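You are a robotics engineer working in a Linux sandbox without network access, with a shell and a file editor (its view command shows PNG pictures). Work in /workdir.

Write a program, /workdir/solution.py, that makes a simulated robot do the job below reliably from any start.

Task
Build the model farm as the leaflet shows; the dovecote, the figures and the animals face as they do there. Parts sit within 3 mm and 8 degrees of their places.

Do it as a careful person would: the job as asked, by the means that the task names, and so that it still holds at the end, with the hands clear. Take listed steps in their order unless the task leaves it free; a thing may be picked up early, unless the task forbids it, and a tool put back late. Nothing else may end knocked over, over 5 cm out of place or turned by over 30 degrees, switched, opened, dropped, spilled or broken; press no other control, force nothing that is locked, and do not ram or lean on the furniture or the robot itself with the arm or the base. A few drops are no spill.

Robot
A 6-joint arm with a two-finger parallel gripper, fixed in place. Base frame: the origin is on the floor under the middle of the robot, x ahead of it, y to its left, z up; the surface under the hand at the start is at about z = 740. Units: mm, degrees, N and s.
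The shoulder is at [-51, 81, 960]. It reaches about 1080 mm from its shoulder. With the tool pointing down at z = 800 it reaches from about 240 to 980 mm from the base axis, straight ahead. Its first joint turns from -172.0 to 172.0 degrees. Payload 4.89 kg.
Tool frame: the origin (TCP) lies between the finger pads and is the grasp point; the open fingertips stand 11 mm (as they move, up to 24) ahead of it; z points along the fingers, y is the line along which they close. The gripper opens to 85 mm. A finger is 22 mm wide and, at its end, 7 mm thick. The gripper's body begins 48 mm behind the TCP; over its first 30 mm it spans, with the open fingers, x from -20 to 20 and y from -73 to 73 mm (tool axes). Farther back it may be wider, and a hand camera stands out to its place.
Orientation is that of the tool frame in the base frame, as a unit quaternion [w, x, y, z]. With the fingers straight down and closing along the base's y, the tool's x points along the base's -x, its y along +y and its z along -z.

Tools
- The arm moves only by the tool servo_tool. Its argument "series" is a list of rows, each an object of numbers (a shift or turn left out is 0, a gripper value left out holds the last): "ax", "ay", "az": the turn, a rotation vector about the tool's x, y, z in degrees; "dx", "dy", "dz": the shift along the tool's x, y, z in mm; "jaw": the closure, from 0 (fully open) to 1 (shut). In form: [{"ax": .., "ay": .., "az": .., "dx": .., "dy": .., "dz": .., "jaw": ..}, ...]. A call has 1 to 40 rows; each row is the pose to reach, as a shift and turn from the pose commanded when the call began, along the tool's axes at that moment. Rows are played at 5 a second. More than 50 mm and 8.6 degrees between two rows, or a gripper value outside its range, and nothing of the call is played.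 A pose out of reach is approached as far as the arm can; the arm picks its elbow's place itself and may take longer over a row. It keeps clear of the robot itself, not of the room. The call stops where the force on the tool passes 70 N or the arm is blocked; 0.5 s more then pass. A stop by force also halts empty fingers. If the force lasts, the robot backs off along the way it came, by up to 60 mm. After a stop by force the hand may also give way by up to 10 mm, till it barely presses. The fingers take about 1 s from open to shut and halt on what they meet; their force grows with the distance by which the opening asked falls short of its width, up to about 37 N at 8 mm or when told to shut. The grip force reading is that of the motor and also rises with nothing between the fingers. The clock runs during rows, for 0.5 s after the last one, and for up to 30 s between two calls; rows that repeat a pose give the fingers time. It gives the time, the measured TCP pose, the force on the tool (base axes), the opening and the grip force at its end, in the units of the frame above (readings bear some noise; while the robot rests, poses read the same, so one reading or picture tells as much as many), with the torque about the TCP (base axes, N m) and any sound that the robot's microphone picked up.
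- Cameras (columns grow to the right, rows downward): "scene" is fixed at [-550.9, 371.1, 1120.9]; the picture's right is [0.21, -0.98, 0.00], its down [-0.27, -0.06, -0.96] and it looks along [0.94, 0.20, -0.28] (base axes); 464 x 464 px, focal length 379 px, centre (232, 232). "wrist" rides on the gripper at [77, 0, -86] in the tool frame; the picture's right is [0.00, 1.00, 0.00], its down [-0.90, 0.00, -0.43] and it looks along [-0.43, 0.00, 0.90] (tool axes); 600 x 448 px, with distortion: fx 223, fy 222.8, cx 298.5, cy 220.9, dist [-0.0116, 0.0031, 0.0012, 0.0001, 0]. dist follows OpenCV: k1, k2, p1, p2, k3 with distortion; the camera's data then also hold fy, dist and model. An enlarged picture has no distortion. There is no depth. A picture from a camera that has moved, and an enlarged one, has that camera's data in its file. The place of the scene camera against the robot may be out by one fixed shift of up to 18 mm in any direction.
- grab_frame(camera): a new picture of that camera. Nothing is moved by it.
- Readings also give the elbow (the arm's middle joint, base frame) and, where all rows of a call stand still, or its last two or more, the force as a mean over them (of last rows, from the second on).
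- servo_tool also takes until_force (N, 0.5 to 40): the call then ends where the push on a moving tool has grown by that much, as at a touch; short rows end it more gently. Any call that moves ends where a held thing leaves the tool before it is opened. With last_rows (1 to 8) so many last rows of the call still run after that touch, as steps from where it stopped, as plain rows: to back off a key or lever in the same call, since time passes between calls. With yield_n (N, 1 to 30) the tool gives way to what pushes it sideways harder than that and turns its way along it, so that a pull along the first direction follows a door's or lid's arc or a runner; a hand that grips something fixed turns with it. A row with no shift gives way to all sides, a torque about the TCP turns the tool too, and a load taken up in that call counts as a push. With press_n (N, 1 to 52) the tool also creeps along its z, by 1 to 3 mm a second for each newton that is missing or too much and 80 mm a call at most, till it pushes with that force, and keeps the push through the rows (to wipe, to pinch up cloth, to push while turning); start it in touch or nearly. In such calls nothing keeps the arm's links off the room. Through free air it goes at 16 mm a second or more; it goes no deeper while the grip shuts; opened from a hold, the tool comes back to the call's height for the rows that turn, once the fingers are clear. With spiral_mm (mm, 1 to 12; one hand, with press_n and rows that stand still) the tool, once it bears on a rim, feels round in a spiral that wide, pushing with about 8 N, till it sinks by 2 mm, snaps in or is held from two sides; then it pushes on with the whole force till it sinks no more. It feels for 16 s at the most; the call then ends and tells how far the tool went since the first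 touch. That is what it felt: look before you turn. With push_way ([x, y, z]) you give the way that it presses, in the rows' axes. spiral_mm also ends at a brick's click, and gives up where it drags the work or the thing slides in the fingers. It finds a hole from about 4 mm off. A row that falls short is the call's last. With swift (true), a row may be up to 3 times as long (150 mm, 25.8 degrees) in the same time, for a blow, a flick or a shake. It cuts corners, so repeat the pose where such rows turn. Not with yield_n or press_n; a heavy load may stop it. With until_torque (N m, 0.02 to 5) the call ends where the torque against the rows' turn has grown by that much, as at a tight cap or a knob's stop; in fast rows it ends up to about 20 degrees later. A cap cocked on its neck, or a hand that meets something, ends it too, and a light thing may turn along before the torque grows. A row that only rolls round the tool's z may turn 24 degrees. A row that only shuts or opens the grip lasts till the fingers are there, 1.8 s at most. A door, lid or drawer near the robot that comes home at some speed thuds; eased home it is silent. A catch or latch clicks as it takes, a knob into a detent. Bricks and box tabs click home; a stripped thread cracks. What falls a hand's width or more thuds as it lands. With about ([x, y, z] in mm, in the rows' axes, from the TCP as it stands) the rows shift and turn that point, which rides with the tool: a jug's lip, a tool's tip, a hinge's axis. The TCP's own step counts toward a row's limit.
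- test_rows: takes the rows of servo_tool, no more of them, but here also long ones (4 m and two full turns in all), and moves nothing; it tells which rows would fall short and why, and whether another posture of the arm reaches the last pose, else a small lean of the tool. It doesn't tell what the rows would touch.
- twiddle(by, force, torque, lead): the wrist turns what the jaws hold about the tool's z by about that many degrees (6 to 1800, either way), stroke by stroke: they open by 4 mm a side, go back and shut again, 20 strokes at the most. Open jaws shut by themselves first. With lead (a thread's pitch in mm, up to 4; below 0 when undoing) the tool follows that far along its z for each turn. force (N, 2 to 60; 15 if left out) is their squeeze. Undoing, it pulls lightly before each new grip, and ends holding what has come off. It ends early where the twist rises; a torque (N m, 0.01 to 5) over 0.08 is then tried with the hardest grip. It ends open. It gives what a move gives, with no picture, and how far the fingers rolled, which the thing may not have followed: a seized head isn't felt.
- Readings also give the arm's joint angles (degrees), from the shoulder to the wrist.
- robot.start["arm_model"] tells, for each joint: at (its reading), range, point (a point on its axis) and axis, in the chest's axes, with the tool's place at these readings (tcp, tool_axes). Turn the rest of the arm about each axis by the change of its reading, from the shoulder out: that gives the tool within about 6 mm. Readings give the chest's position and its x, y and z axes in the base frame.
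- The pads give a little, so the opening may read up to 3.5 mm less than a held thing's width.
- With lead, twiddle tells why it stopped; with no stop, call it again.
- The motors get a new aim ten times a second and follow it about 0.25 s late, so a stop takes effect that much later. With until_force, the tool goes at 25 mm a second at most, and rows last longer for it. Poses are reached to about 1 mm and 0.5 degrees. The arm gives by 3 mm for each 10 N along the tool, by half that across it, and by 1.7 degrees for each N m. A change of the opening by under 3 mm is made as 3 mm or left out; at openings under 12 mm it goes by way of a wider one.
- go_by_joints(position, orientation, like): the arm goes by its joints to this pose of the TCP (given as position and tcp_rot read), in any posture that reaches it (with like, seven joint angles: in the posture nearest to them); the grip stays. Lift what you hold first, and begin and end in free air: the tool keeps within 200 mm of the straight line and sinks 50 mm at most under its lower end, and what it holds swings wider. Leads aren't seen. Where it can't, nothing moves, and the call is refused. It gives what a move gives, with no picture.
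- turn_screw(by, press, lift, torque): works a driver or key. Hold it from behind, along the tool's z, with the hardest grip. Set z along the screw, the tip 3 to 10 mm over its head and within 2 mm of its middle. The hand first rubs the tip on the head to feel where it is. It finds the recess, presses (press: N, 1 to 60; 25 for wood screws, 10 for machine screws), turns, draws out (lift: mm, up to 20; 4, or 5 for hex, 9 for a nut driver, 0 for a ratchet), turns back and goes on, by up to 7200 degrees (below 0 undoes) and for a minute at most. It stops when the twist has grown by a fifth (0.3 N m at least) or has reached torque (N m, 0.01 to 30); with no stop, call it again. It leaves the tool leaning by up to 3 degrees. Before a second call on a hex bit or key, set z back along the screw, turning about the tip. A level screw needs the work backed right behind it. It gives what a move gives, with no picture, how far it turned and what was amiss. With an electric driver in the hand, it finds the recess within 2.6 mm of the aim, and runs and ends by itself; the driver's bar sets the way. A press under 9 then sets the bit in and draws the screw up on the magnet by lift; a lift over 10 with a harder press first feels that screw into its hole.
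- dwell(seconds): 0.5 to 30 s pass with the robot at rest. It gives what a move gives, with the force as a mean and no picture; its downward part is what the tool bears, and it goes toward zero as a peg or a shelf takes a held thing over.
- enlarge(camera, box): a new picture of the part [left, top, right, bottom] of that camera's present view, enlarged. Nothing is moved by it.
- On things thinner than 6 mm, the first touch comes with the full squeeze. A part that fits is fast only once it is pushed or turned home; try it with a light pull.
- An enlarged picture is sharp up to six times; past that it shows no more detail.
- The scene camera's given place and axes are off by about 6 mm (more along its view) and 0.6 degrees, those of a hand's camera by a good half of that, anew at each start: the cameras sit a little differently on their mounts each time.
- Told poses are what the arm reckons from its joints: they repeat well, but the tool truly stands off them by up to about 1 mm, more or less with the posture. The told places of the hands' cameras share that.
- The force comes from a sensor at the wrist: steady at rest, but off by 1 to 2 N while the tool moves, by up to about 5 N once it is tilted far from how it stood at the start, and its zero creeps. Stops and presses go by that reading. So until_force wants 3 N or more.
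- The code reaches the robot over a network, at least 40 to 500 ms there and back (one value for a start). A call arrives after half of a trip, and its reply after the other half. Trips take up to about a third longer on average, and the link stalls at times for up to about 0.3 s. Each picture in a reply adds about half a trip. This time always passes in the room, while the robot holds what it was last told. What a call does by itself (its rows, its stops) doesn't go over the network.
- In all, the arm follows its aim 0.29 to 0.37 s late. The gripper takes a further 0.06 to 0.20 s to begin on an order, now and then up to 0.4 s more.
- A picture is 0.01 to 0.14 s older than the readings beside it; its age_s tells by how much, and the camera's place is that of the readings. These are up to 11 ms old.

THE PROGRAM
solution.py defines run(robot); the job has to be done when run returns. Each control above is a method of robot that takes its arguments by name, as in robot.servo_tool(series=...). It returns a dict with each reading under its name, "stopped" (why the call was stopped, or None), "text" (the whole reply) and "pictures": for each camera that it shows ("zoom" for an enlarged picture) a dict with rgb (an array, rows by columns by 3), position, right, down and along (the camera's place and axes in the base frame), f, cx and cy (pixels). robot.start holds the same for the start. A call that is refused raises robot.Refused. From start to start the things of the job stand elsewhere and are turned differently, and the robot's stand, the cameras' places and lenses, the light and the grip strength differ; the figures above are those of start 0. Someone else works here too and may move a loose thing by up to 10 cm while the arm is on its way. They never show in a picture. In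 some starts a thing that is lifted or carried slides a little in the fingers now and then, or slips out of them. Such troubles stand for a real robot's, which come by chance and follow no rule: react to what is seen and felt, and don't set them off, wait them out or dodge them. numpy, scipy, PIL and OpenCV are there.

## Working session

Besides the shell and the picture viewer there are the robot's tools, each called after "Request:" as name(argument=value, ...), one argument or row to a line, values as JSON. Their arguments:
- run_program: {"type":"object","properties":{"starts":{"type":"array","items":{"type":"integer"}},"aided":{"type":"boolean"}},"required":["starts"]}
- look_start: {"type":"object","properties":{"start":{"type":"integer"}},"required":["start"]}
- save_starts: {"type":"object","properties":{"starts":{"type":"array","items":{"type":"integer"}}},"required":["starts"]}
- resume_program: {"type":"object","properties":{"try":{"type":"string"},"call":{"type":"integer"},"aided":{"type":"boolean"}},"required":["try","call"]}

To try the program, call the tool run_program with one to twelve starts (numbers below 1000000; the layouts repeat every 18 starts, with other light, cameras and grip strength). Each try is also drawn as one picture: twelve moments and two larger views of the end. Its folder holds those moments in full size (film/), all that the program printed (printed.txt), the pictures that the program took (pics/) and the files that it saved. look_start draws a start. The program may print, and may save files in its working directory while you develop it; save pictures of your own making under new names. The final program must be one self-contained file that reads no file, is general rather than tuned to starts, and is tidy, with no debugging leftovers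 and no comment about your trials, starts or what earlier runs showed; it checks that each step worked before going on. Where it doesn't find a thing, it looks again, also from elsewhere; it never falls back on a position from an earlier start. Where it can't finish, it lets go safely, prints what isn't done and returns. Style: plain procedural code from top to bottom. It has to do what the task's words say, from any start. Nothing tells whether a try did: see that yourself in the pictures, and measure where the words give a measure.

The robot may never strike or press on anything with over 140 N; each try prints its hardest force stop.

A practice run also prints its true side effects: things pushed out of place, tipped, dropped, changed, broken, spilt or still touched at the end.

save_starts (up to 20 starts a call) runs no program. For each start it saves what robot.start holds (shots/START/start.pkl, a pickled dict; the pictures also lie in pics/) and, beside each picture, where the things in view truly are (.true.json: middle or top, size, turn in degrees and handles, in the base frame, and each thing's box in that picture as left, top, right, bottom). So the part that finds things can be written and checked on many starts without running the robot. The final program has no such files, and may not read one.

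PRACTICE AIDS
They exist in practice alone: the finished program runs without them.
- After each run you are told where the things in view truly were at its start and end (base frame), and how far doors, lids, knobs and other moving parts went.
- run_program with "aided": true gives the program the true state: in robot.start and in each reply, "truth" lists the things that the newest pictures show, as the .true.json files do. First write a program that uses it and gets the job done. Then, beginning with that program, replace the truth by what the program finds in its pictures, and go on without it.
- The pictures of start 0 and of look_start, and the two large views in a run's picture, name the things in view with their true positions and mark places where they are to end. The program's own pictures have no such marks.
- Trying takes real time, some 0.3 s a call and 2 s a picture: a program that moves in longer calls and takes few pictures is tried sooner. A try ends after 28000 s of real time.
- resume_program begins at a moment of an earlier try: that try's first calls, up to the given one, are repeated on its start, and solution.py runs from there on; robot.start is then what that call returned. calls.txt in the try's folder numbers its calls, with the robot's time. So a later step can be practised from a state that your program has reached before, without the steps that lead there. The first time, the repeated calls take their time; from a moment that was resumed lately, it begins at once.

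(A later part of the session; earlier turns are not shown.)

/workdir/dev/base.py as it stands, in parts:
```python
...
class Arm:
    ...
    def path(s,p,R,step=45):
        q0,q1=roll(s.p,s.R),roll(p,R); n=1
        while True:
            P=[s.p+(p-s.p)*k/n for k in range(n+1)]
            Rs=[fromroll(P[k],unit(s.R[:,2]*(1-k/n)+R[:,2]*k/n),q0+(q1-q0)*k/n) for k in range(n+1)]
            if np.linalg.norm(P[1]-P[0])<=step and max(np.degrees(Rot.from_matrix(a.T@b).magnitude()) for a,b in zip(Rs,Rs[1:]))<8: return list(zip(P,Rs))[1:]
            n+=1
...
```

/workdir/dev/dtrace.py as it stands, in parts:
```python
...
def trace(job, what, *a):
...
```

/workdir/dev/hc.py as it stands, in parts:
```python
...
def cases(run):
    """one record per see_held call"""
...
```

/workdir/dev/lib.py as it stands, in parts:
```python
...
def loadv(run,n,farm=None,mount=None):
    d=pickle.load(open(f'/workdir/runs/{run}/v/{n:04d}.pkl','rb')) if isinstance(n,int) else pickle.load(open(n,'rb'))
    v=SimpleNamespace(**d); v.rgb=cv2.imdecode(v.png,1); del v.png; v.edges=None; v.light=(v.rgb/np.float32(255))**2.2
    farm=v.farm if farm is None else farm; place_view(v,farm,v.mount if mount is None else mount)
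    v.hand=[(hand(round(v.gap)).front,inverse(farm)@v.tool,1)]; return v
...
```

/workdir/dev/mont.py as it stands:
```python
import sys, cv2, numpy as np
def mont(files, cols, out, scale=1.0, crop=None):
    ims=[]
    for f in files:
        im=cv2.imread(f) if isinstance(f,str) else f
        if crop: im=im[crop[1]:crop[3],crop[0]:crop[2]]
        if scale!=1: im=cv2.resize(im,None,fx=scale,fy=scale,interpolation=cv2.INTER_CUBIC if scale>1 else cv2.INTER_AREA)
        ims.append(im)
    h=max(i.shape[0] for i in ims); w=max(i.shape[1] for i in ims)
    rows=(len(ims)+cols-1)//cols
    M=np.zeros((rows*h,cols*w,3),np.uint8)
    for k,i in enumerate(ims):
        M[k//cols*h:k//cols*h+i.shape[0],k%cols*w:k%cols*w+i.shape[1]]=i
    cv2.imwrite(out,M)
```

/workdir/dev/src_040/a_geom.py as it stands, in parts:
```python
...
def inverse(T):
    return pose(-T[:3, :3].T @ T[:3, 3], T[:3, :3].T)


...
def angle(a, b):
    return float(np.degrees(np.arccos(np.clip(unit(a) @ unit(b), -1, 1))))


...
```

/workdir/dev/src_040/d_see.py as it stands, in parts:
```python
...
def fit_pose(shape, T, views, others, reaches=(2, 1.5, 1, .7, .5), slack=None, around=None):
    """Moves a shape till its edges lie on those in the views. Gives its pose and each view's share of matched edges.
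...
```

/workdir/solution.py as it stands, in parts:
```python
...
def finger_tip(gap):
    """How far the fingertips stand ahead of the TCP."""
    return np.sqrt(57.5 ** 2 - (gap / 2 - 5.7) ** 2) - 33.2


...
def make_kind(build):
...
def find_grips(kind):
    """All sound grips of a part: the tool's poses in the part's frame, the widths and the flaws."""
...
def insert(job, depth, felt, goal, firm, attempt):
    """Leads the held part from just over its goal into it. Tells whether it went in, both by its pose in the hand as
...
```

```bash
cd /workdir/dev; cat src/b_parts.py; cat ed.py; ls ../runs | tail -30
```

```text
# ------------------------------------------------------------------------------------------------------------ shapes

(OCHRE, WALNUT, TILE, STONE, RECESS, BRASS, LEAF, MOSS, GREY, WHITE, BLACK, BLUE, RED, CLOAK, STRAW, LILAC,
 GRASS, WOOD) = range(18)
TABLE, TRAY_TOP, SOCKET_FLOOR, PLATE_TOP = -12, 9, 10, 20
TABLE_HEIGHT = 740  # above the floor


def long_wall():
    return [box(OCHRE, (130, 12, 75))]


def short_wall():
    pieces = [box(OCHRE, (12, 38, 75))]
    for side in (-1, 1):
        pieces += [box(BLACK, (.8, 12, 18.4), (side * 6.1, 0, 36.9))]
        pieces += [box(BLUE, (1.0, 7.2, 20.2), (side * 5.8, y, 36.3)) for y in (-9.5, 9.5)]
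    return pieces


def post():
    return [box(WALNUT, (14, 14, 63)), lathe(STRAW, [(3.1, 62), (3.0, 70.6), (1.9, 73)])]


def beam():
    return [box(WALNUT, (140, 18, 12))] + [opening(BLACK, 7, (x, 0, z)) for x in (-59, 59) for z in (0, 12)]


def barn_roof():
    return [box(WALNUT, (104, 56, 7)), box(WALNUT, (150, 106, 3.9), (0, 0, 7.4)), gable(TILE, 150, 106, 10.5, 33.4),
            box(OCHRE, (18, 18, 30), (0, 0, 24)), opening(BLACK, (12.0, 12.0), (0, 0, 54))]


def dovecote_foot():
    return [box(STONE, (48, 48, 60)), opening(RECESS, (32.9, 33.1), (0, 0, 60)), arch(BLUE, 0, -24, 18.2, 10.4, 43.9)]


def dovecote_loft():
    return ([box(STONE, (32, 32, 9)), box(STONE, (48, 48, 42), (0, 0, 8)), opening(RECESS, (33, 33), (0, 0, 50)),
             box(LEAF, (42, 1, 5.3), (0, -23.9, 16.6))] + [arch(BLACK, x, -24, 8, 23.5, 36) for x in (-13, 0, 13)])


def dovecote_roof():
    slopes = np.vstack([box(TILE, (56, 56, 10.5), (0, 0, 8.5))[1], box(TILE, (16, 16, 1), (0, 0, 34.1))[1]])
    return [box(TILE, (32, 32, 9)), hull(TILE, slopes), box(TILE, (16, 16, 13), (0, 0, 34)),
            opening(BLACK, 7.2, (0, 0, 47))]


def finial():
    return [lathe(BRASS, [(2.1, 0), (2.7, 1), (3.0, 13)]), lathe(BRASS, [(7, 12.0), (7, 22.1), (2.5, 25.5)]),
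            egg(BRASS, (0, 0, 29.0), (4.4, 4.5, 4.4)), lathe(BRASS, [(1.7, 31), (.5, 42)], sides=12)]


def well():
    return ([box(STONE, (38, 38, 32)), opening(BLACK, 16.1, (0, 0, 32))]
            + [opening(BLACK, 5.8, (x, 0, 32)) for x in (-13.9, 14.0)])


def canopy():
    return ([lathe(BLACK, [(1.5, 0), (2.2, 1.5), (2.2, 42)], (x, 0, 0), 12) for x in (-14.0, 14.0)]
            + [rod(WALNUT, (-13, 0, 31.3), (13, 0, 31.2), 2.7), box(WALNUT, (37.1, 16.8, 9), (0, 0, 40.6)),
               gable(TILE, 40, 22, 49.4, 57)])


def cypress():
    return [box(WALNUT, (16, 16, 12.3)),
            lathe(LEAF, [(7.4, 11.3), (11.0, 20), (12.6, 32), (12.4, 50), (10.1, 70), (6.8, 90), (.8, 110)], sides=12)]


def donkey():
    pieces = [box(MOSS, (48, 18, 11.7)), egg(GREY, (-1.8, 0, 36.8), (19.4, 8.6, 8.5)),
              rod(GREY, (11.8, 0, 39.9), (18.3, 0, 50.2), 4.2), egg(BLACK, (22.8, 0, 49.9), (7.1, 4.2, 4.3), 20)]
    for side in (-1, 1):
        pieces += [rod(GREY, (x, side * 4.2, 9), (x, side * 3.9, 32), 2.0) for x in (-14.1, 9.7)]
        pieces += [rod(BLACK, (18.3, side * 2, 52), (17.3, side * 3.5, 60.1), 1.3)]
    return pieces


def sheep():
    pieces = [box(MOSS, (32, 18, 12.2)), egg(WHITE, (-2.1, 0, 29.0), (12.9, 8.6, 8.5)),
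              rod(WHITE, (7.0, 0, 31), (11.8, 0, 37.8), 4.1), egg(BLACK, (15.0, 0, 37.7), (7.2, 4.3, 4.3), 20)]
    for side in (-1, 1):
        pieces += [rod(BLACK, (x, side * 4.0, 11), (x, side * 4.1, 25), 2.1) for x in (-9.8, 6.5)]
        pieces += [rod(BLACK, (12.0, side * 2, 40.3), (11, side * 6.7, 41), 1.3)]
    return pieces


def figure(dress, hat, extras):
    pieces = [box(MOSS, (22, 22, 12.0)), lathe(dress, [(10.5, 11), (8.5, 46.0), (4.0, 52.0)]),
              egg(STRAW, (0, 0, 56.5), (5.5, 5.5, 5.5)), lathe(hat, [(9.5, 61.0), (9.5, 62.5)]),
              lathe(hat, [(5.0, 62), (4.6, 68.0)])]
    for side in (-1, 1):
        pieces += [rod(dress, (side * 8.0, 0, 47.5), (side * 10.6, -2.0, 37.5), 2.5),
                   rod(dress, (side * 10.6, -2.0, 37.5), (side * 4.5, -8.5, 34.0), 2.3)]
    return pieces + extras


def shepherd():
    return figure(CLOAK, BLACK, [rod(STRAW, (7.1, -10.8, 11), (6.9, -10.6, 64), 1)])


def flower_seller():
    apron = [(x, y + dy, z) for x in (-5.6, 5.5) for y, z in ((-10.7, 13.4), (-10.9, 33)) for dy in (0, 2)]
    lavender = [(x, y, z) for w, z in ((0.9, 30), (6.4, 47)) for x in (-w, w) for y in (-12.0, -10)]
    return figure(RED, STRAW, [hull(OCHRE, apron), hull(LILAC, lavender)])


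def hen_keeper():
    hen = [egg(STRAW, (0, -8.8, 39.8), (5.1, 4.0, 6.3)), box(RED, (8.0, 1.8, 4.0), (0, -9.1, 47.1))]
    return figure(WHITE, BLUE, hen)


def bulk(build):
    """What the fingers feel of a part; for the finely shaped ones it is plainer than their looks."""
    pieces = build()
    if build in (donkey, sheep):
        half, top = (24, 56) if build is donkey else (16, 42)
        profile = [(-.8 * half, 12), (-.8 * half, top * .84), (half - 7, top), (half, top), (half + 5, top * .89),
                   (half + 5, top * .79), (.7 * half, 12)]
        return [pieces[0], hull(GREY, [(x, y, z) for x, z in profile for y in (-8.5, 8.5)])]
    if build is canopy:
        return pieces[:2] + [prism(TILE, 20, [(-11, 42), (11, 42), (-11, 49), (11, 49), (0, 57)])]
    if build in FIGURES:
        return [pieces[0], lathe(WHITE, [(10.4, 12), (9.6, 46)], sides=10), lathe(WHITE, [(7, 45), (7, 67)])]
    if build is cypress:
        return [pieces[0], lathe(LEAF, [(8, 12), (12.4, 30), (12.4, 48.5), (8.1, 82), (.4, 110)], sides=12)]
    if build is finial:
        return [pieces[0], lathe(BRASS, [(7.6, 12), (7.6, 22)], sides=8), lathe(BRASS, [(1.9, 21), (1.7, 42)])]
    return pieces[:1] if build is short_wall else pieces


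FIGURES = (shepherd, flower_seller, hen_keeper)

# The plate's sockets: x, y and their size.
SOCKETS = [(-75, 70, 131, 13), (-134, 39, 13, 39), (-16, 39, 13, 39), (-134, -3, 15, 15), (-16, -3, 15, 15),
           (-75, 25, 49, 19), (50, -48, 39, 39), (80, 45, 49, 49), (27, 62, 17, 17), (132, 55, 17, 17),
           (-73, -60, 33, 19), (-127, -58, 23, 23), (-15, -58, 23, 23), (115, -52, 23, 23)]


def slab(material, *spans):
    return hull(material, list(itertools.product(*spans)))


def plate():
    return ([slab(GRASS, (-160, 150), (-88, 88), (SOCKET_FLOOR, PLATE_TOP))]
            + [opening(BLACK, size, (x, y, PLATE_TOP)) for x, y, *size in SOCKETS])


def furniture():
    """The table, the work board, the plate, the two trays and the two holders."""
    return [slab(WOOD, (-570, 560), (-254, 550), (-40, TABLE)), slab(WOOD, (-425, 415), (-209, 119), (TABLE, 0)),
            slab(WOOD, (-160, 150), (-88, 88), (0, PLATE_TOP)), slab(WOOD, (-410, -185), (-25, 112), (0, TRAY_TOP)),
            slab(WOOD, (185, 403), (-90, 112), (0, TRAY_TOP)), slab(WOOD, (350, 410), (-155, -125), (0, 24)),
            slab(WOOD, (80, 110), (-180, -150), (0, 12))]


def leaflet(width):
    """The room for the leaflet on its stand, from the middle of its lower edge."""
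    return [hull(WHITE, [(x, y, z) for x in (-width / 2, width / 2) for y, z in ((1, 0), (123, 285), (330, 0))])]


def finger_tip(gap):
    """How far the fingertips stand ahead of the TCP."""
    return np.sqrt(57.5 ** 2 - (gap / 2 - 5.7) ** 2) - 33.2


@functools.cache
def hand(gap):
    """The hand in the tool's frame, opened by gap. cloud samples all of it; front is what its camera can see of it."""
    h, t = gap / 2, finger_tip(gap)
    elbow = 62 + gap * .14
    sides = [(11, [(h, t), (h + 7.3, t), (h, t - 38), (h + 7.3, t - 38)]),
             (12, [(h + 7, t - 7), (h + 13, t - 7), (h + 32, t - 46), (h + 32, t - 56), (h + 1, t - 50),
                   (h + 1, t - 38)]),
             (19.5, [(h + 1, t - 39), (h + 14, t - 39), (h + 14, t - 48), (h + 1, t - 50), (7, -75), (20, -80)]),
             (14, [(h + 20, t - 46), (h + 32, t - 46), (elbow, -62), (elbow, -100), (20, -100)])]
    pieces = [prism(BLACK, depth, np.multiply(profile, (side, 1))) for depth, profile in sides for side in (-1, 1)]
    pieces += [prism(BLACK, 20, [(-16, -48), (16, -48), (42, -78), (-42, -78)]), lathe(BLACK, [(38, -78), (40, -190)]),
               box(BLACK, (35, 28, 52), (-37.5, 0, -112)), box(BLACK, (42, 14, 33), (55, 0, -125)),
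               hull(BLACK, [(x, y, z) for y in (-14, 14) for x, z in ((64, -76), (87, -62), (98, -88), (73, -106))])]
    shape = solid(pieces)
    shape.front = solid(pieces[:10])
    edges = bare_samples(shape, [edge_samples(h, 4) for h in shape.hulls])
    faces = bare_samples(shape, [face_samples(h, 30) for h in shape.hulls])
    points = np.vstack([edges[:, 1:4], faces[faces[:, 6] > -.7, 1:4]])
    coarse = np.where(points[:, 2:] > t - 25, points // 4, points // 9 + 100)
    points = np.vstack([shape.every, points[np.unique(coarse, axis=0, return_index=True)[1]]])
    shape.cloud = np.vstack([points[points[:, 2] > -130], lathe(BLACK, [(45, z) for z in (-145, -165, -190)])[1],
                             lathe(BLACK, [(r, z) for r in (70, 110, 150) for z in (-195, -290)], sides=12)[1]])
    return shape
def sub(f,a,b):
    f='/workdir/dev/src/'+f; t=open(f).read(); assert t.count(a)==1,(f,a,t.count(a)); open(f,'w').write(t.replace(a,b))
031_start5413
031_start5416
032_start5402
032_start5405
032_start5408
032_start5411
032_start5414
032_start5417
033_start5414
034_start5414
035_start5414
036_start5414
037_start5411
038_start4505
038_start4512
038_start5411
038_start5414
039_start4508
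039_start4513
039_start5405
039_start5414
040_start6300
040_start6303
040_start6306
040_start6309
040_start6312
040_start6315
041_start6309
042_start6309
043_start6309
```

```bash
cd /workdir/dev; cat build.py; cat > t39.py <<'E'
import sys; sys.path.insert(0,'/workdir')
import solution as S, numpy as np
k=S.make_kind(S.canopy)
g=S.find_grips(k)
for w in np.unique(g.widths):
    c=np.flatnonzero(g.widths==w)[::2]
    print('width',w,len(c))
    for n in c[np.argsort(g.flaws[c])][:60 if w in (31,32,33) else 8]:
        T=g.tools[n]; tip=T[:3,3]+T[:3,2]*S.finger_tip(w)
        print('   tip',tip.round(1),'y',T[:3,1].round(2),'z',T[:3,2].round(2),'flaw',round(g.flaws[n],1))
E
python t39.py
```

```text
import glob,sys,re
final='final' in sys.argv
extra=[a for a in sys.argv[1:] if a.endswith('.py')]
t=''.join(open(f).read() for f in sorted(glob.glob('/workdir/dev/src/[a-z]_*.py')))
if final: t=''.join(l for l in t.splitlines(True) if '# DEV' not in l)
else: t+='\n\n'+open('/workdir/dev/dtrace.py').read()+''.join('\n\n'+open(e).read() for e in extra)
open('/workdir/solution.py','w').write(t); compile(t,'s','exec'); print(len(t.splitlines()),'lines')
width 4 599
   tip [19.7  0.  25.5] y [0. 1. 0.] z [0.97 0.   0.26] flaw 2.0
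   tip [ 8.6  0.  32.8] y [0. 1. 0.] z [0.5  0.   0.87] flaw 2.0
   tip [11.4  0.  30.1] y [0. 1. 0.] z [0.71 0.   0.71] flaw 2.1
   tip [-14.    0.   28.1] y [0. 1. 0.] z [-0.97  0.    0.26] flaw 2.1
   tip [-8.4 -0.  32.5] y [0. 1. 0.] z [-0.5   0.    0.87] flaw 2.1
   tip [-15.3  -0.   26.8] y [0. 1. 0.] z [-0.87  0.    0.5 ] flaw 2.1
   tip [-8.9 -0.  25.3] y [0. 1. 0.] z [-0.5   0.    0.87] flaw 2.2
   tip [-20.1   0.   25.6] y [0. 1. 0.] z [-0.97  0.    0.26] flaw 2.3
width 22 764
   tip [-19.5   0.   54.7] y [0. 1. 0.] z [-0.87  0.    0.5 ] flaw 1.2
   tip [13.9  0.  35.4] y [0. 1. 0.] z [ 0.87  0.   -0.5 ] flaw 1.2
   tip [-8.   0.  36.2] y [0. 1. 0.] z [-0.71  0.   -0.71] flaw 1.3
   tip [-8.9  0.  38.3] y [0. 1. 0.] z [-0.87  0.   -0.5 ] flaw 1.3
   tip [15.7  0.  59.8] y [0. 1. 0.] z [0.71 0.   0.71] flaw 1.3
   tip [-12.2   0.   31.9] y [0. 1. 0.] z [-0.71  0.   -0.71] flaw 1.3
   tip [19.3  0.  54.5] y [0. 1. 0.] z [0.87 0.   0.5 ] flaw 1.4
   tip [-14.1   0.   35.3] y [0. 1. 0.] z [-0.87  0.   -0.5 ] flaw 1.4
width 32 308
   tip [-0. -0. 34.] y [1. 0. 0.] z [0. 0. 1.] flaw 2.2
   tip [-0.  -9.  33.5] y [1. 0. 0.] z [ 0.   -0.5   0.87] flaw 2.5
   tip [-0.   8.9 33.4] y [1. 0. 0.] z [0.   0.5  0.87] flaw 2.5
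   tip [-0.  -6.5 29.1] y [1. 0. 0.] z [ 0.   -0.5   0.87] flaw 2.6
   tip [-0.   6.4 29.1] y [1. 0. 0.] z [0.   0.5  0.87] flaw 2.7
   tip [-0. -0. 29.] y [1. 0. 0.] z [0. 0. 1.] flaw 2.7
   tip [-0.   5.5 33.4] y [1. 0. 0.] z [0.   0.26 0.97] flaw 2.7
   tip [-0.  -5.5 33.5] y [1. 0. 0.] z [ 0.   -0.26  0.97] flaw 2.7
   tip [-0.  10.9 29.6] y [1. 0. 0.] z [0.   0.71 0.71] flaw 2.8
   tip [-0.   8.1 26.8] y [1. 0. 0.] z [0.   0.71 0.71] flaw 2.8
   tip [ -0.  -18.8  28.9] y [1. 0. 0.] z [ 0. -1.  0.] flaw 2.8
   tip [ -0.  -22.8  28.9] y [1. 0. 0.] z [ 0. -1.  0.] flaw 2.8
   tip [-0.  12.8 28.9] y [1. 0. 0.] z [ 0.  1. -0.] flaw 2.8
   tip [-0.  -9.8 28.9] y [1. 0. 0.] z [ 0. -1.  0.] flaw 2.8
   tip [ -0.  -12.8  28.9] y [1. 0. 0.] z [ 0. -1.  0.] flaw 2.8
   tip [-0.  18.8 28.9] y [1. 0. 0.] z [ 0.  1. -0.] flaw 2.8
   tip [-0.  15.8 28.9] y [1. 0. 0.] z [ 0.  1. -0.] flaw 2.8
   tip [-0.   9.8 28.9] y [1. 0. 0.] z [ 0.  1. -0.] flaw 2.8
   tip [-0.   7.3 28.9] y [1. 0. 0.] z [ 0.  1. -0.] flaw 2.8
   tip [-0.  22.8 28.9] y [1. 0. 0.] z [ 0.  1. -0.] flaw 2.8
   tip [ -0.  -15.8  28.9] y [1. 0. 0.] z [ 0. -1.  0.] flaw 2.8
   tip [-0.  -7.3 28.9] y [1. 0. 0.] z [ 0. -1.  0.] flaw 2.8
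   tip [-0.  -8.  26.7] y [1. 0. 0.] z [ 0.   -0.71  0.71] flaw 2.9
   tip [ -0.  -10.8  29.5] y [1. 0. 0.] z [ 0.   -0.71  0.71] flaw 2.9
   tip [-0.   9.8 21.7] y [1. 0. 0.] z [ 0.    0.97 -0.26] flaw 2.9
   tip [-0.   6.9 22.5] y [1. 0. 0.] z [ 0.    0.97 -0.26] flaw 2.9
   tip [ -0.  -12.6  27.8] y [1. 0. 0.] z [ 0.   -0.97  0.26] flaw 2.9
   tip [ -0.  -19.3  29.6] y [1. 0. 0.] z [ 0.   -0.97  0.26] flaw 2.9
   tip [ -0.  -23.2  30.6] y [1. 0. 0.] z [ 0.   -0.97  0.26] flaw 2.9
   tip [ -0.  -28.   31.9] y [1. 0. 0.] z [ 0.   -0.97  0.26] flaw 2.9
   tip [-0.  15.6 20.2] y [1. 0. 0.] z [ 0.    0.97 -0.26] flaw 2.9
   tip [-0.  12.7 21. ] y [1. 0. 0.] z [ 0.    0.97 -0.26] flaw 2.9
   tip [ -0.  -15.5  28.5] y [1. 0. 0.] z [ 0.   -0.97  0.26] flaw 2.9
   tip [-0.  -9.7 27. ] y [1. 0. 0.] z [ 0.   -0.97  0.26] flaw 2.9
   tip [-0.  23.1 30.6] y [1. 0. 0.] z [0.   0.97 0.26] flaw 2.9
   tip [-0.  15.4 28.5] y [1. 0. 0.] z [0.   0.97 0.26] flaw 2.9
   tip [-0.  -9.8 21.8] y [1. 0. 0.] z [ 0.   -0.97 -0.26] flaw 2.9
   tip [-0.  -6.9 22.5] y [1. 0. 0.] z [ 0.   -0.97 -0.26] flaw 2.9
   tip [ -0.  -15.6  20.2] y [1. 0. 0.] z [ 0.   -0.97 -0.26] flaw 2.9
   tip [ -0.  -12.7  21. ] y [1. 0. 0.] z [ 0.   -0.97 -0.26] flaw 2.9
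   tip [-0.   9.6 27. ] y [1. 0. 0.] z [0.   0.97 0.26] flaw 2.9
   tip [-0.  27.9 31.9] y [1. 0. 0.] z [0.   0.97 0.26] flaw 2.9
   tip [-0.  12.5 27.7] y [1. 0. 0.] z [0.   0.97 0.26] flaw 2.9
   tip [-0.  19.2 29.5] y [1. 0. 0.] z [0.   0.97 0.26] flaw 2.9
   tip [-0.   6.7 26.2] y [1. 0. 0.] z [0.   0.97 0.26] flaw 3.0
   tip [-0.  -6.8 26.2] y [1. 0. 0.] z [ 0.   -0.97  0.26] flaw 3.0
   tip [-0.  -8.2 27.3] y [1. 0. 0.] z [ 0.   -0.87  0.5 ] flaw 3.0
   tip [ -0.  -10.8  28.8] y [1. 0. 0.] z [ 0.   -0.87  0.5 ] flaw 3.0
   tip [-0.   4.2 28.6] y [1. 0. 0.] z [0.   0.26 0.97] flaw 3.0
   tip [-0.   5.1 29.4] y [1. 0. 0.] z [0.   0.71 0.71] flaw 3.0
   tip [-0.  -4.2 28.6] y [1. 0. 0.] z [ 0.   -0.26  0.97] flaw 3.0
   tip [-0. -0. 25.] y [1. 0. 0.] z [0. 0. 1.] flaw 3.0
   tip [-0.  11.2 29. ] y [1. 0. 0.] z [0.   0.87 0.5 ] flaw 3.1
   tip [-0.   8.6 27.5] y [1. 0. 0.] z [0.   0.87 0.5 ] flaw 3.1
   tip [-0.  -5.4 29.8] y [1. 0. 0.] z [ 0.   -0.71  0.71] flaw 3.1
   tip [-0.  6. 26.] y [1. 0. 0.] z [0.   0.87 0.5 ] flaw 3.3
   tip [-0.  -5.6 25.8] y [1. 0. 0.] z [ 0.   -0.87  0.5 ] flaw 3.3
   tip [-0.   3.2 24.7] y [1. 0. 0.] z [0.   0.26 0.97] flaw 3.3
   tip [-0.  -3.2 24.8] y [1. 0. 0.] z [ 0.   -0.26  0.97] flaw 3.3
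   tip [-0.  -8.1 13.3] y [1. 0. 0.] z [ 0.   -0.87 -0.5 ] flaw 3.4
width 40 682
   tip [-0. -0. 17.] y [1. 0. 0.] z [ 0. -0. -1.] flaw 1.7
   tip [-0.  0. 55.] y [1. 0. 0.] z [0. 0. 1.] flaw 1.8
   tip [-0. -0. 39.] y [1. 0. 0.] z [ 0. -0. -1.] flaw 1.8
   tip [-0. -0. 28.] y [1. 0. 0.] z [ 0. -0. -1.] flaw 1.8
   tip [-0. -0. 32.] y [1. 0. 0.] z [ 0. -0. -1.] flaw 1.8
   tip [-0. -0. 36.] y [1. 0. 0.] z [ 0. -0. -1.] flaw 1.8
   tip [-0.  0. 63.] y [1. 0. 0.] z [0. 0. 1.] flaw 1.8
   tip [-0. -0. 23.] y [1. 0. 0.] z [ 0. -0. -1.] flaw 1.8
```

```bash
cd /workdir/runs; grep -l "PLAN canopy" */printed.txt | wc -l; grep -h "PLAN canopy" 0[2-4]*/printed.txt | awk '{print $4,$5,$6,$7}' | sort | awk '{print $1,$3}' | uniq -c | head -30; grep "PLAN canopy" 0[1-4]*/printed.txt | grep " 32 " | cut -c1-260; ls 040_start6306; sed -n 1,5p 040_start6306/calls.txt | cut -c1-300
```

```text
0
calls.txt
film
film.png
pics
printed.txt
solution.py
1 6.1 s servo_tool
2 8.3 s servo_tool
3 8.4 s enlarge
4 9.5 s enlarge
5 12.7 s servo_tool
```

```bash
cd /workdir/runs; grep -h "PLAN" 039_start5414/printed.txt | head -3; grep "PLAN" */printed.txt | grep canopy | cut -c1-240 | tail -40
```

```text
(no output)
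```

```bash
cd /workdir/runs; ls 039_start5414; cat ../dev/odd.sh; cat ../dev/dtrace.py | head -40
```

```text
calls.txt
film
film.png
pics
printed.txt
solution.py
trace.txt
v
#!/bin/bash
python sm.py "$@" | grep -v -P '^\d+ [a-z ]+ c\d+ w\d+ T[\d.]+ g[\d.]+ h[\d.]+( h[\d.]+ s[\d.na]+)? d-?[01]\.\d T(0\.[6-9]\d|1.00)$' | cut -c1-${W:-520}
import pickle, time, os
cv2.setNumThreads(1)
_T0 = time.time()
_N = [0]
np.set_printoptions(suppress=True, linewidth=220, precision=2)
def trace(job, what, *a):
    f = open("trace.txt", "a")
    if what == "move":
        r, T, o = a
        job.t = r["t"]; _N[0] += 1
        D = inverse(T) @ job.tool
        extra = [l for l in r["text"].split("\n") if l.split(":")[0] not in ("t", "position", "mean force", "tcp_rot", "contact_force", "ft_torque", "grip_width", "finger_force", "elbow", "chest position", "chest axes", "joint angles", "joints allow a turn about the tool's z of")]
        print(f"  mv t={r['t']:.1f} at", job.tool[:3, 3], "err", job.tool[:3, 3] - T[:3, 3], turn_vector(D), "F", job.force, "gap", r["grip_width"], r["finger_force"], o or "", r["stopped"] or "", extra or "", file=f)
    elif what == "snap":
        v = a[0]; v.n = _N[0] = _N[0] + 1
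        os.makedirs("v", exist_ok=True)
        pickle.dump(dict(told=v.told, told_f=v.told_f, centre=v.centre, size=v.size, tool=v.tool, gap=job.gap, farm=job.farm, mount=job.mount, truth=a[1].get("truth"),
                         png=cv2.imencode(".png", v.rgb)[1]), open(f"v/{v.n:04d}.pkl", "wb"))
        print(f"  snap {v.n}", file=f)
    else:
        print(f"[{getattr(job, 't', 0):.0f}s real {time.time() - _T0:.0f} cpu {time.process_time():.0f}]", what, *[np.round(x, 2) if isinstance(x, (float, np.ndarray)) else x for x in a], file=f)
INJECT = 0
_travel, _begin, _pick = travel, begin, pick_up
def begin(robot):
    job = _begin(robot)
    job.rng, job.fresh = np.random.default_rng(int(robot.start["pictures"]["wrist"]["rgb"].astype(int).sum())), False
    return job
def pick_up(job, part, plan, tries):
    job.fresh = job.rng.random() < INJECT and tries < 4
    return _pick(job, part, plan, tries)
def travel(job, target, gap=None, load=np.zeros((0, 3))):
    if len(load) and job.fresh:
        job.fresh = False
        poses = route(job, target, np.vstack([hand(round(job.gap)).cloud, load]), 0)
        if leeway(job, np.array(poses)).min() > 0:
            k = job.rng.integers(1, max(2, len(poses) - 4))
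            move(job, poses[:k]); trace(job, "note DROP", job.tool[:3, 3].round()); move(job, poses[k:k + 2], min(job.gap + 8, 85)); set_jaw(job, 0)
            return False
    return _travel(job, target, gap, load)
SLIP = 0
```

```bash
cd /workdir/runs; grep "PLAN canopy" 0[2-3]*/trace.txt | awk '{print $9,$11}' | sort | uniq -c;  grep "PLAN canopy" */trace.txt | grep -E " 32 (5|9|16) " | cut -c1-280
```

```text
      1 1.55 16
      1 1.56 16
      1 10.01 16
      2 10.66 16
      1 10.81 16
      1 11.2 16
      1 11.53 16
      1 11.67 16
      1 12.23 16
      1 12.38 16
      1 12.48 16
      1 12.5 16
      1 12.51 16
      1 12.56 16
      1 12.65 16
      1 12.7 16
      2 12.78 16
      2 12.79 16
      1 12.92 16
      1 12.95 16
      5 12.96 16
      1 13.01 16
      1 13.27 16
      1 13.92 16
      1 15.16 16
      1 15.55 16
      1 15.96 16
      1 16.64 16
      1 17.44 16
      1 18.33 9
      1 21.16 16
      1 21.23 16
      1 25.06 16
      1 26.09 16
      1 26.73 16
      1 26.75 16
      1 26.76 16
      1 26.93 16
      1 27.0 16
      1 27.12 16
      4 27.17 16
      1 27.36 16
      1 27.44 16
      4 27.64 16
      1 28.22 16
      1 29.93 16
      1 3.71 16
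      1 3.72 16
      1 3.95 16
      1 3.96 16
      1 30.0 16
      1 30.29 16
      1 32.65 5
      1 33.66 5
      1 34.01 5
      1 34.15 5
      1 35.44 5
      1 37.75 5
      1 40.14 9
      1 40.38 16
      1 40.73 16
      1 43.26 16
      1 43.77 16
      1 7.22 16
      1 7.23 16
      1 8.83 16
      1 9.01 16
      1 9.28 16
      1 9.87 16
      2 9.89 16
      2 9.9 16
      3 9.91 16
      2 9.92 16
      1 9.93 16
      2 9.94 16
      1 9.97 16
      2 9.98 16
024_start1817/trace.txt:[512s real 641 cpu 49] PLAN canopy False 26.09 32 16 [  0.01 -22.1   30.31] y [-1. -0. -0.] z [ 0.    0.97 -0.26] from [ 120.2  -268.95  -12.16] to [   8.78 -145.5     1.83]
027_start3614/trace.txt:[1743s real 1997 cpu 161] PLAN canopy False 40.73 32 16 [-0.    4.66 -4.54] y [-1. -0. -0.] z [ 0.   -0.26  0.97] from [ 38.46 194.28  65.31] to [  -0.   -116.52   46.1 ]
030_start4517/trace.txt:[528s real 691 cpu 55] PLAN canopy False 25.06 32 16 [ 0.01 22.01 30.28] y [1. 0. 0.] z [ 0.   -0.97 -0.26] from [ 120.64 -268.15  -12.12] to [   8.78 -145.5     1.83]
```

```bash
cd /workdir/runs; for d in 024_start1817 030_start4517 027_start3614; do echo == $d; grep -n -B6 -A22 -E "PLAN canopy.* 32 (5|9|16) " $d/trace.txt | cut -c1-230; done
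```

```text
== 024_start1817
332-[508s real 634 cpu 47] down 0.68
333-  mv t=509.6 at [79.65 45.83 51.61] err [0. 0. 0.] [0. 0. 0.] F [ 0.32 -0.16 -0.09] gap 53.9 0.1 {'jaw': np.int64(54)}  
334-  mv t=512.3 at [ 80.08  46.54 102.81] err [ 0.89  0.51 -0.43] [0. 0. 0.] F [ 0.31 -0.09 -0.36] gap 53.9 0.0   
335-  snap 215
336-[512s real 639 cpu 47] plate [0.95] [-0.42 -0.6  -0.  ] 0.03
337-[512s real 639 cpu 47] there dovecote foot 0.94 [-0.03 -0.34  0.05] [ 0.23 -0.01  0.12]
338:[512s real 641 cpu 49] PLAN canopy False 26.09 32 16 [  0.01 -22.1   30.31] y [-1. -0. -0.] z [ 0.    0.97 -0.26] from [ 120.2  -268.95  -12.16] to [   8.78 -145.5     1.83]
339-  mv t=521.3 at [ 138.41 -246.19   60.81] err [0.64 0.35 0.53] [ 0.22  0.08 -0.02] F [ 0.3  -0.01 -0.65] gap 48.0 0.0   
340-  snap 217
341-[521s real 648 cpu 49] there canopy 0.88 [0.61 1.29 0.01] [0.   0.   0.09]
342-  mv t=524.9 at [ 136.93 -247.25   20.41] err [0.21 0.19 1.02] [0.21 0.08 0.07] F [ 0.14  0.14 -0.4 ] gap 48.0 0.1 {'until_force': 5}  
343-  mv t=527.4 at [ 136.71 -248.03   16.01] err [ 0.15 -0.38  0.61] [0.21 0.08 0.07] F [ 0.18  0.32 -0.41] gap 48.0 0.0 {'until_force': 5}  
344-  mv t=529.2 at [ 136.64 -248.24   17.31] err [0. 0. 0.] [0. 0. 0.] F [ 0.01 -0.16  1.94] gap 32.5 32.8 {'jaw': 0}  
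345-[529s real 655 cpu 49] gripped canopy True 32 32.5
346-  mv t=530.8 at [ 136.5  -248.38   34.51] err [-0.14 -0.14 -2.8 ] [-0.23 -0.01  0.11] F [ 0.21 -0.35 -0.6 ] gap 0.0 20.9  stopped in row 5: the held thing left the tool; the commanded pose is now the measured one ['stopped in 
347-  mv t=533.1 at [ 136.71 -247.89   34.41] err [0. 0. 0.] [0. 0. 0.] F [ 0.23 -0.05 -0.76] gap 44.3 0.1 {'jaw': np.int64(44)}  
348-  mv t=535.8 at [ 138.63 -246.12   79.31] err [ 0.21 -0.82  0.01] [0. 0. 0.] F [ 0.09  0.06 -0.7 ] gap 44.3 0.1   
349-  mv t=539.3 at [ -32.09 -263.49  221.41] err [-0.07  0.18  0.05] [ 0.01  0.06 -0.05] F [ 0.42 -0.05 -0.62] gap 44.3 0.1   
350-  snap 225
351-  mv t=543.6 at [ 346.43 -256.15  219.61] err [ 0.12  0.52 -0.25] [ 0.01 -0.2  -0.25] F [ 0.24 -0.06 -0.33] gap 44.3 0.2   
352-  snap 227
353-  mv t=546.6 at [182.77 -82.25 255.71] err [-0.64  0.39 -0.25] [0.03 0.23 0.16] F [-0.04  0.08 -0.31] gap 44.3 0.0   
354-  snap 229
355-  mv t=550.1 at [ 292.62 -407.06  167.11] err [-0.04  0.72  0.24] [ 0.25  0.23 -0.11] F [-0.42 -0.77 -0.14] gap 44.3 0.0   
356-  snap 231
357-[550s real 675 cpu 49] plate [0.24 0.83 0.37 0.58] [ 0.56 -2.72 -0.  ] 0.59
358-[550s real 675 cpu 49] review short wall 0.54 1.07
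359-[550s real 675 cpu 49] review post 0.72 0.44
360-[550s real 675 cpu 49] review well 0.63 0.15
== 030_start4517
391-[524s real 685 cpu 54] down 0.66
392-  mv t=525.2 at [80.29 42.79 51.3 ] err [0. 0. 0.] [0. 0. 0.] F [ 0.21 -0.01 -0.24] gap 54.1 0.0 {'jaw': np.int64(54)}  
393-  mv t=527.8 at [ 79.87  43.78 103.3 ] err [-0.21  0.32  0.01] [0.18 0.45 0.11] F [ 0.18 -0.23 -0.43] gap 54.1 0.0   
394-  snap 248
395-[528s real 689 cpu 54] plate [1.] [ 0.48 -0.59 -0.  ] 0.04
396-[528s real 689 cpu 54] there dovecote foot 0.99 [-0.28 -0.58 -0.11] [0.02 0.11 0.26]
397:[528s real 691 cpu 55] PLAN canopy False 25.06 32 16 [ 0.01 22.01 30.28] y [1. 0. 0.] z [ 0.   -0.97 -0.26] from [ 120.64 -268.15  -12.12] to [   8.78 -145.5     1.83]
398-  mv t=533.0 at [ 135.77 -246.52   62.5 ] err [-1.84  0.39  1.79] [0.22 0.16 0.2 ] F [ 0.71 -0.81 -0.17] gap 47.9 0.1   
399-  snap 250
400-[533s real 695 cpu 56] there canopy 0.99 [ 0.44 -0.25  0.01] [ 0.  -0.  -0.1]
401-  mv t=536.1 at [ 137.39 -248.71   19.7 ] err [ 0.65 -0.01 -0.07] [0.22 0.16 0.1 ] F [ 0.07 -0.07  0.2 ] gap 47.9 0.1 {'until_force': 5}  
402-  mv t=538.2 at [ 137.04 -249.35   15.4 ] err [ 0.43 -0.49 -0.38] [-0.22 -0.1   0.09] F [ 0.42 -0.17  0.08] gap 47.9 0.0 {'until_force': 5}  
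403-  mv t=539.9 at [ 137.18 -249.35   17.3 ] err [0. 0. 0.] [0. 0. 0.] F [-0.11 -1.    3.37] gap 32.5 34.0 {'jaw': 0}  
404-[540s real 698 cpu 56] gripped canopy True 32 32.5
405-  mv t=541.1 at [ 137.88 -249.63   26.9 ] err [  0.71  -0.28 -10.4 ] [0. 0. 0.] F [ 0.49 -0.07 -0.1 ] gap 0.0 27.0  stopped in row 4: the held thing left the tool; the commanded pose is now the measured one ['stopped in row 4:
406-  mv t=543.0 at [ 137.96 -249.7    27.  ] err [0. 0. 0.] [0. 0. 0.] F [ 0.45 -0.18 -0.16] gap 44.4 0.0 {'jaw': np.int64(44)}  
407-  mv t=545.4 at [ 139.58 -249.21   71.8 ] err [ 0.06 -1.   -0.15] [0. 0. 0.] F [ 0.53 -0.22 -0.44] gap 44.4 0.0   
408-  mv t=548.8 at [ -32.47 -267.84  230.9 ] err [ 0.79 -0.49  0.08] [-0.01 -0.1  -0.06] F [-0.2   0.53 -0.35] gap 44.4 0.0   
409-  snap 258
410-  mv t=552.6 at [ 354.25 -261.78  227.8 ] err [0.51 0.16 0.09] [-0.04  0.12 -0.  ] F [ 1.23 -1.02  0.23] gap 44.4 0.0   
411-  snap 260
412-  mv t=555.1 at [184.37 -82.64 265.6 ] err [-0.4   0.25 -0.27] [ 0.05  0.26 -0.09] F [ 0.51 -0.81  0.09] gap 44.4 0.1   
413-  snap 262
414-  mv t=558.2 at [ 296.88 -416.75  173.7 ] err [-0.22  0.33  0.16] [ 0.11 -0.35 -0.03] F [ 1.53 -2.14 -0.07] gap 44.4 0.1   
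415-  snap 264
416-[558s real 713 cpu 56] plate [0.94] [ 0.07 -0.    0.  ] -0.02
417-[558s real 713 cpu 56] review short wall 0.87 0.74
418-[558s real 713 cpu 56] review post 0.86 0.46
419-[558s real 713 cpu 56] review donkey 0.61 0.64
== 027_start3614
1551-  snap 913
1552-[1743s real 1995 cpu 159] plate [0.98] [-0.24  0.16  0.  ] 0.05
1553-[1743s real 1995 cpu 159] review short wall 0.99 0.33
1554-[1743s real 1995 cpu 159] review dovecote foot 0.92 0.41
1555-[1743s real 1995 cpu 159] choose canopy -1.00 [ 50. -48.  28.] t0 y0; -1.00 [ 50. -48.  28.] t3 y0; -1.00 [ 50. -48.  28.] t3 y0;
1556-[1743s real 1997 cpu 161] choose canopy 0.70 [ 38. 194.  65.] t176 y13; 0.69 [ 69. 204.  62.] t166 y11; 0.67 [ 56. 204.  61.] t162 y8; 0.66 [ 34. 201.  64.] t162 y-174; 0.66 [ 85. 219.  63.] t146 y179; 0.63 [ 48. 216.  57.] t
1557:[1743s real 1997 cpu 161] PLAN canopy False 40.73 32 16 [-0.    4.66 -4.54] y [-1. -0. -0.] z [ 0.   -0.26  0.97] from [ 38.46 194.28  65.31] to [  -0.   -116.52   46.1 ]
1558-  mv t=1748.9 at [ 37.94 179.53 113.57] err [-0.7  -0.13 -0.28] [0.24 0.01 0.  ] F [-1.51 -1.09 -1.38] gap 48.0 0.0   
1559-  snap 915
1560-[1749s real 2002 cpu 161] there canopy 0.52 [-0.49 -0.22 -0.  ] [-0.   0.  -0.5]
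1561-  mv t=1752.1 at [ 39.21 188.72  73.87] err [ 0.64  0.01 -0.05] [ 0.17 -0.01 -0.08] F [-1.84 -0.99 -1.1 ] gap 48.0 0.3 {'until_force': 5}  
1562-  mv t=1754.1 at [ 38.78 189.71  69.77] err [ 0.16  0.09 -0.25] [ 0.17 -0.01 -0.08] F [-1.93 -0.9  -0.89] gap 48.0 0.0 {'until_force': 5}  
1563-  mv t=1756.2 at [ 38.78 189.71  69.77] err [0. 0. 0.] [0. 0. 0.] F [-1.85 -1.09 -0.78] gap 0.0 29.9 {'jaw': 0}  
1564-[1756s real 2006 cpu 161] gripped canopy True 32 0.0
1565-  mv t=1758.3 at [ 38.78 189.71  69.77] err [0. 0. 0.] [0. 0. 0.] F [-1.84 -1.07 -0.77] gap 48.0 0.0 {'jaw': np.int64(48)}  
1566-  mv t=1760.7 at [ 38.58 179.46 113.27] err [ 0.53 -0.04 -0.32] [0. 0. 0.] F [-1.85 -1.33 -1.51] gap 48.0 0.1   
1567-  mv t=1763.1 at [-166.26  170.28  227.97] err [-0.07  0.29  0.05] [0.04 0.2  0.07] F [-2.3  -1.18 -1.21] gap 48.0 0.0   
1568-  snap 922
1569-  mv t=1766.2 at [207.29 186.83 243.77] err [ 0.29  0.6  -0.02] [ 0.19  0.05 -0.27] F [-2.63 -1.42 -0.83] gap 48.0 0.0   
1570-  snap 924
1571-  mv t=1771.4 at [-54.08 210.2  297.57] err [-0.42  0.54 -0.2 ] [-0.03  0.09  0.13] F [-2.07 -0.63 -1.01] gap 48.0 0.1   
1572-  snap 926
1573-  mv t=1774.8 at [-24.9    9.98 221.27] err [ 0.27 -0.04  0.74] [-0.31 -0.27  0.06] F [-2.02 -0.65 -1.5 ] gap 48.0 0.2   
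1574-  snap 928
1575-[1775s real 2023 cpu 161] plate [0.98] [-0.27  0.32 -0.  ] -0.06
1576-[1775s real 2023 cpu 161] review short wall 0.77 0.49
1577-[1775s real 2023 cpu 161] review long wall 0.94 0.37
1578-[1775s real 2023 cpu 161] review barn roof 0.77 0.22
1579-[1775s real 2023 cpu 161] review dovecote foot 0.95 0.34
```

```bash
cd /workdir/dev; grep -l "HELD" *.py | grep -v final; for f in $(grep -l "HELD" *.py | grep -v final | tail -2); do echo == $f; cat $f; done; cat lib.py | head -60
```

```text
hc.py
== hc.py
from lib import *
import re
parts,places=make_parts(model(plate(),area=1e4)); K={p.kind.name:p.kind for p in parts}
NAME={'long wall':'long barn wall','short wall':'short barn wall','post':'barn post','beam':'barn beam','finial':'brass finial','well':'model well','cypress':'model cypress','donkey':'clay donkey','canopy':'well canopy','shepherd':'clay shepherd'}
def cases(run):
    """one record per see_held call"""
    out=[]; placed=[]; cur=[]
    for l in open(f'/workdir/runs/{run}/trace.txt'):
        if l.startswith('  snap'): snap=int(l.split()[1])
        m=re.search(r'PLAN (.*) (True|False) (.*)',l)
        if m:
            if cur and cur[0].final: placed=placed+[(cur[0].kind,cur[0].to)]
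            n=[float(x) for x in re.findall(r'-?\d+\.?\d*',m[3])]; k=K[m[1]]; cur=[]; final=m[2]=='True'; to=np.array(n[-3:])
        if '] held' in l:
            H=np.eye(4); H[:3]=np.array(eval(l.split('HELD')[1])).reshape(3,4); H[:3,:3]=Rotation.from_matrix(H[:3,:3]).as_matrix()
            n=[float(x) for x in re.findall(r'-?\d+\.?\d*',l.split('held')[1].split('HELD')[0])]
            c=SimpleNamespace(run=run,kind=k,prior=H,held=cur[0].held if cur else H,snap=snap,first=not cur,final=final,to=to,best=n[0] if n else 0,placed=[(a.shape,pose(b),.5) for a,b in placed if np.linalg.norm(b-to)>3],left=None)
            cur.append(c); out.append(c)
        if ('] down' in l or '] spiral' in l):
            for c in cur: c.left=float(l.split()[-1])
    return out
def truth_of(c,v):
    if not v.truth: return None
    T=v.tool@c.held; mid=apply(T,c.kind.body.middle)
    ts=[t for t in v.truth if t['name']==NAME.get(c.kind.name,c.kind.name) or t['name'].endswith(c.kind.name)]
    if not ts: return None
    t=min(ts,key=lambda t:np.linalg.norm(t['centre']-mid))
    return (np.array(t['centre'])-mid)@v.tool[:3,:3],t['tilt']-angle(T[:3,2],Z) if abs(t['tilt']-angle(T[:3,2],Z))<90 else t['tilt']-angle(T[:3,2],-Z)
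if __name__=='__main__':
  for run in sys.argv[1:]:
    row=[]
    for c in cases(run):
        v=loadv(run,c.snap); t=truth_of(c,v)
        if t is not None and (np.abs(t[0]).max()>1.7 or abs(t[1])>1.6): row.append(f"{c.kind.name}#{c.snap}{t[0].round(0).astype(int).tolist()}t{t[1]:.0f}")
    print(run,*row)
import glob, pickle, time, sys
for _f in sorted(glob.glob('/workdir/dev/src/[a-z]_*.py')):
    exec(compile(open(_f).read(),_f,'exec'))
from mont import mont
np.set_printoptions(suppress=True,linewidth=200,precision=2)
def trace(*a): pass
def draw(view,items,k=1,col=(0,255,0),crop=True,others=[]):
    im=cv2.resize(view.rgb.astype(np.uint8)[...,::-1],None,fx=k,fy=k,interpolation=cv2.INTER_CUBIC).copy(); allp=[]
    for shape,T in items:
        ch,c=outline(shape,T,view,others+view.hand,3000); p=(project(view,apply(T,shape.rim.at[ch]))+.5)*k-.5; allp.append(p)
        for q in p: cv2.circle(im,(int(q[0]*16),int(q[1]*16)),10,col,-1,cv2.LINE_AA,4)
    if crop and len(np.vstack(allp)):
        p=np.vstack(allp); a=np.maximum(p.min(0)-15,0).astype(int); b=(p.max(0)+15).astype(int); im=im[a[1]:b[1],a[0]:b[0]]
    return im[::-1,::-1].copy()
def fitbox(im,w,h):
    s=min(w/im.shape[1],h/im.shape[0]); return cv2.resize(im,None,fx=s,fy=s,interpolation=cv2.INTER_AREA if s<1 else cv2.INTER_CUBIC)
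def loadv(run,n,farm=None,mount=None):
    d=pickle.load(open(f'/workdir/runs/{run}/v/{n:04d}.pkl','rb')) if isinstance(n,int) else pickle.load(open(n,'rb'))
    v=SimpleNamespace(**d); v.rgb=cv2.imdecode(v.png,1); del v.png; v.edges=None; v.light=(v.rgb/np.float32(255))**2.2
    farm=v.farm if farm is None else farm; place_view(v,farm,v.mount if mount is None else mount)
    v.hand=[(hand(round(v.gap)).front,inverse(farm)@v.tool,1)]; return v
def allv(run,**k): return [loadv(run,f,**k) for f in sorted(glob.glob(f'/workdir/runs/{run}/v/*.pkl'))]
def survey(s):
    f,m=pickle.load(open('/workdir/dev/recal.pkl','rb'))[s]; vs=allv(f'013_start{s}' if s<9 else f'014_start{s}',farm=f,mount=m)
    for v in vs: v.farm,v.mount=f,m
    return vs
def ortho(vs,z,x0=-650,x1=650,y0=-300,y1=350,k=1.2):
    x,y=np.meshgrid(np.arange(x0,x1,1/k),np.arange(y1,y0,-1/k)); P=np.dstack([x,y,0*x+z]); st=[]
    for v in vs:
        p=project(v,P); c=sample(v.rgb,p).astype(np.float16); c[~in_frame(v,p)|((P-v.eye)@v.pose[:3,2]<10)]=np.nan; st.append(c)
    import warnings; warnings.simplefilter('ignore')
    im=np.nan_to_num(np.nanmean(np.array(st),0,dtype=np.float32)).astype(np.uint8)[...,::-1].copy()
    return im,lambda x,y:(int((x-x0)*k),int((y1-y)*k))
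def fakejob(s,vs=None):
    vs=vs or survey(s); job=SimpleNamespace(farm=vs[6].farm,mount=vs[6].mount,ground=np.full(MAP_SIZE,TABLE,np.float32),furniture=solid(furniture()),shoulder=np.array([60,0,960.]))
    job.furniture=solid(furniture()); set_leaflet(job,pose((152,132,TABLE)),575); job.lawn=model(plate(),area=1e4); job.lawn=trimmed(job.lawn,job.lawn.rim.at[:,2]>19); job.plate=np.eye(4); job.parts,job.places=make_parts(job.lawn)
    for v in vs[:6]: place_view(v,job.farm,job.mount); v.hand=[(hand(round(v.gap)).front,inverse(job.farm)@v.tool,1)]
    rim=model(furniture()+plate()[1:],1.5,1e5).rim.at; job.seams=rim[(rim[:,2]>-13)&(rim[:,1]<200)]; job.colours=colour_table(vs[:6]); job.camera=inverse(vs[6].tool)@vs[6].told; job.tool=inverse(job.farm)@vs[6].tool; map_heights(job); return job
def against_truth(job,s):
    import tr; o=tr.origin(s); out=[]
    N={'long barn wall':long_wall,'short barn wall':short_wall,'barn post':post,'barn beam':beam,'barn roof':barn_roof,'dovecote foot':dovecote_foot,'dovecote loft':dovecote_loft,'dovecote roof':dovecote_roof,'brass finial':finial,'model well':well,'model cypress':cypress,'clay donkey':donkey}
    for t in tr.truth(s):
        b=canopy if 'canopy' in t['name'] else N.get(t['name'])
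        if b is None: continue
        p=tr.W(t['centre'])-o; c=[(np.linalg.norm(apply(q.pose,q.kind.shape.middle)-p),q) for q in job.parts if q.kind.build is b and q.pose is not None]
        if not c: out.append(b.__name__+' MISSING'); continue
        d,q=min(c,key=lambda c:c[0]); dt=min(abs(angle((q.pose@A)[:3,2],Z)-t['tilt']) for A in q.kind.alike)
        dy=min(abs((np.degrees(np.arctan2((q.pose@A)[1,0],(q.pose@A)[0,0]))-t['yaw']-45+180)%360-180) for A in q.kind.alike) if t['tilt']<30 and b is not finial else 0
        if d>(4.5 if b is donkey else 2.2) or dt>3 or dy>3: out.append(f'{b.__name__} d{d:.1f} dt{dt:.0f} dy{dy:.0f}')
    out+=[q.kind.name+' None' for q in job.parts if q.pose is None]
    return out
```

```bash
cd /workdir/dev; cat > t40.py <<'E'
from hc import *
import os
def fit(kind,v,held,rock,others):
    T,sh=fit_pose(kind.true,v.tool@held,[v],others,(1.5,1.5,1,.7,.5),(1,.6,.5,rock,2,.7),v.tool)
    return T,float(np.nan_to_num(sh[0]))
for d in sorted(glob.glob('/workdir/runs/0[23]*')):
    run=os.path.basename(d)
    if not os.path.exists(d+'/trace.txt') or not os.path.exists(d+'/v'): continue
    try: cs=cases(run)
    except Exception as e: continue
    for c in cs:
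        if c.kind.build is not canopy or not c.final: continue
        try: v=loadv(run,c.snap)
        except Exception: continue
        if not 18<v.gap<26: continue
        v.tool=inverse(v.farm)@v.tool
        A,a=fit(c.kind,v,c.prior,.7,c.placed); B,b=fit(c.kind,v,c.prior,3,c.placed)
        t=[t['tilt'] for t in (v.truth or []) if 'canopy' in t['name']]
        print(run,c.snap,'gap',v.gap,'merit %.2f %.2f'%(a,b),'tips diff',(B-A)[:3,3].round(2),'tilt %.1f %.1f'%(angle(A[:3,2],Z),angle(B[:3,2],Z)),t,'left',c.left)
E
timeout 500 python t40.py
```

```text
022_start1809 404 gap 22.0 merit 1.00 1.00 tips diff [ 0.   -0.13 -0.  ] tilt 0.0 0.1 [1] left -0.33
022_start1809 406 gap 22.0 merit 0.92 0.92 tips diff [ 0.  -0.3  0. ] tilt 0.3 0.3 [1] left -0.33
023_start1815 223 gap 21.6 merit 0.96 0.98 tips diff [-0.03 -0.58  0.01] tilt 0.5 1.3 [1] left -0.24
023_start1815 225 gap 21.6 merit 0.95 0.95 tips diff [-0.04 -0.33  0.01] tilt 0.3 0.7 [1] left -0.24
027_start3619 332 gap 22.0 merit 1.00 1.00 tips diff [-0.  0. -0.] tilt 0.3 0.3 [1] left -0.03
027_start3619 334 gap 22.0 merit 0.99 0.99 tips diff [0.01 0.   0.  ] tilt 0.9 0.9 [1] left -0.03
029_start4509 256 gap 21.6 merit 0.96 0.95 tips diff [ 0.03 -0.38 -0.03] tilt 0.6 1.0 [1] left 0.05
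029_start4509 258 gap 21.6 merit 0.98 0.95 tips diff [-0.41  0.3   0.12] tilt 0.8 0.8 [1] left 0.05
030_start4515 257 gap 21.6 merit 0.94 0.94 tips diff [-0.   -0.02  0.  ] tilt 0.5 0.5 [0] left -0.38
030_start4515 259 gap 21.6 merit 0.94 0.94 tips diff [ 0.02 -0.2  -0.  ] tilt 0.3 0.6 [0] left -0.38
```

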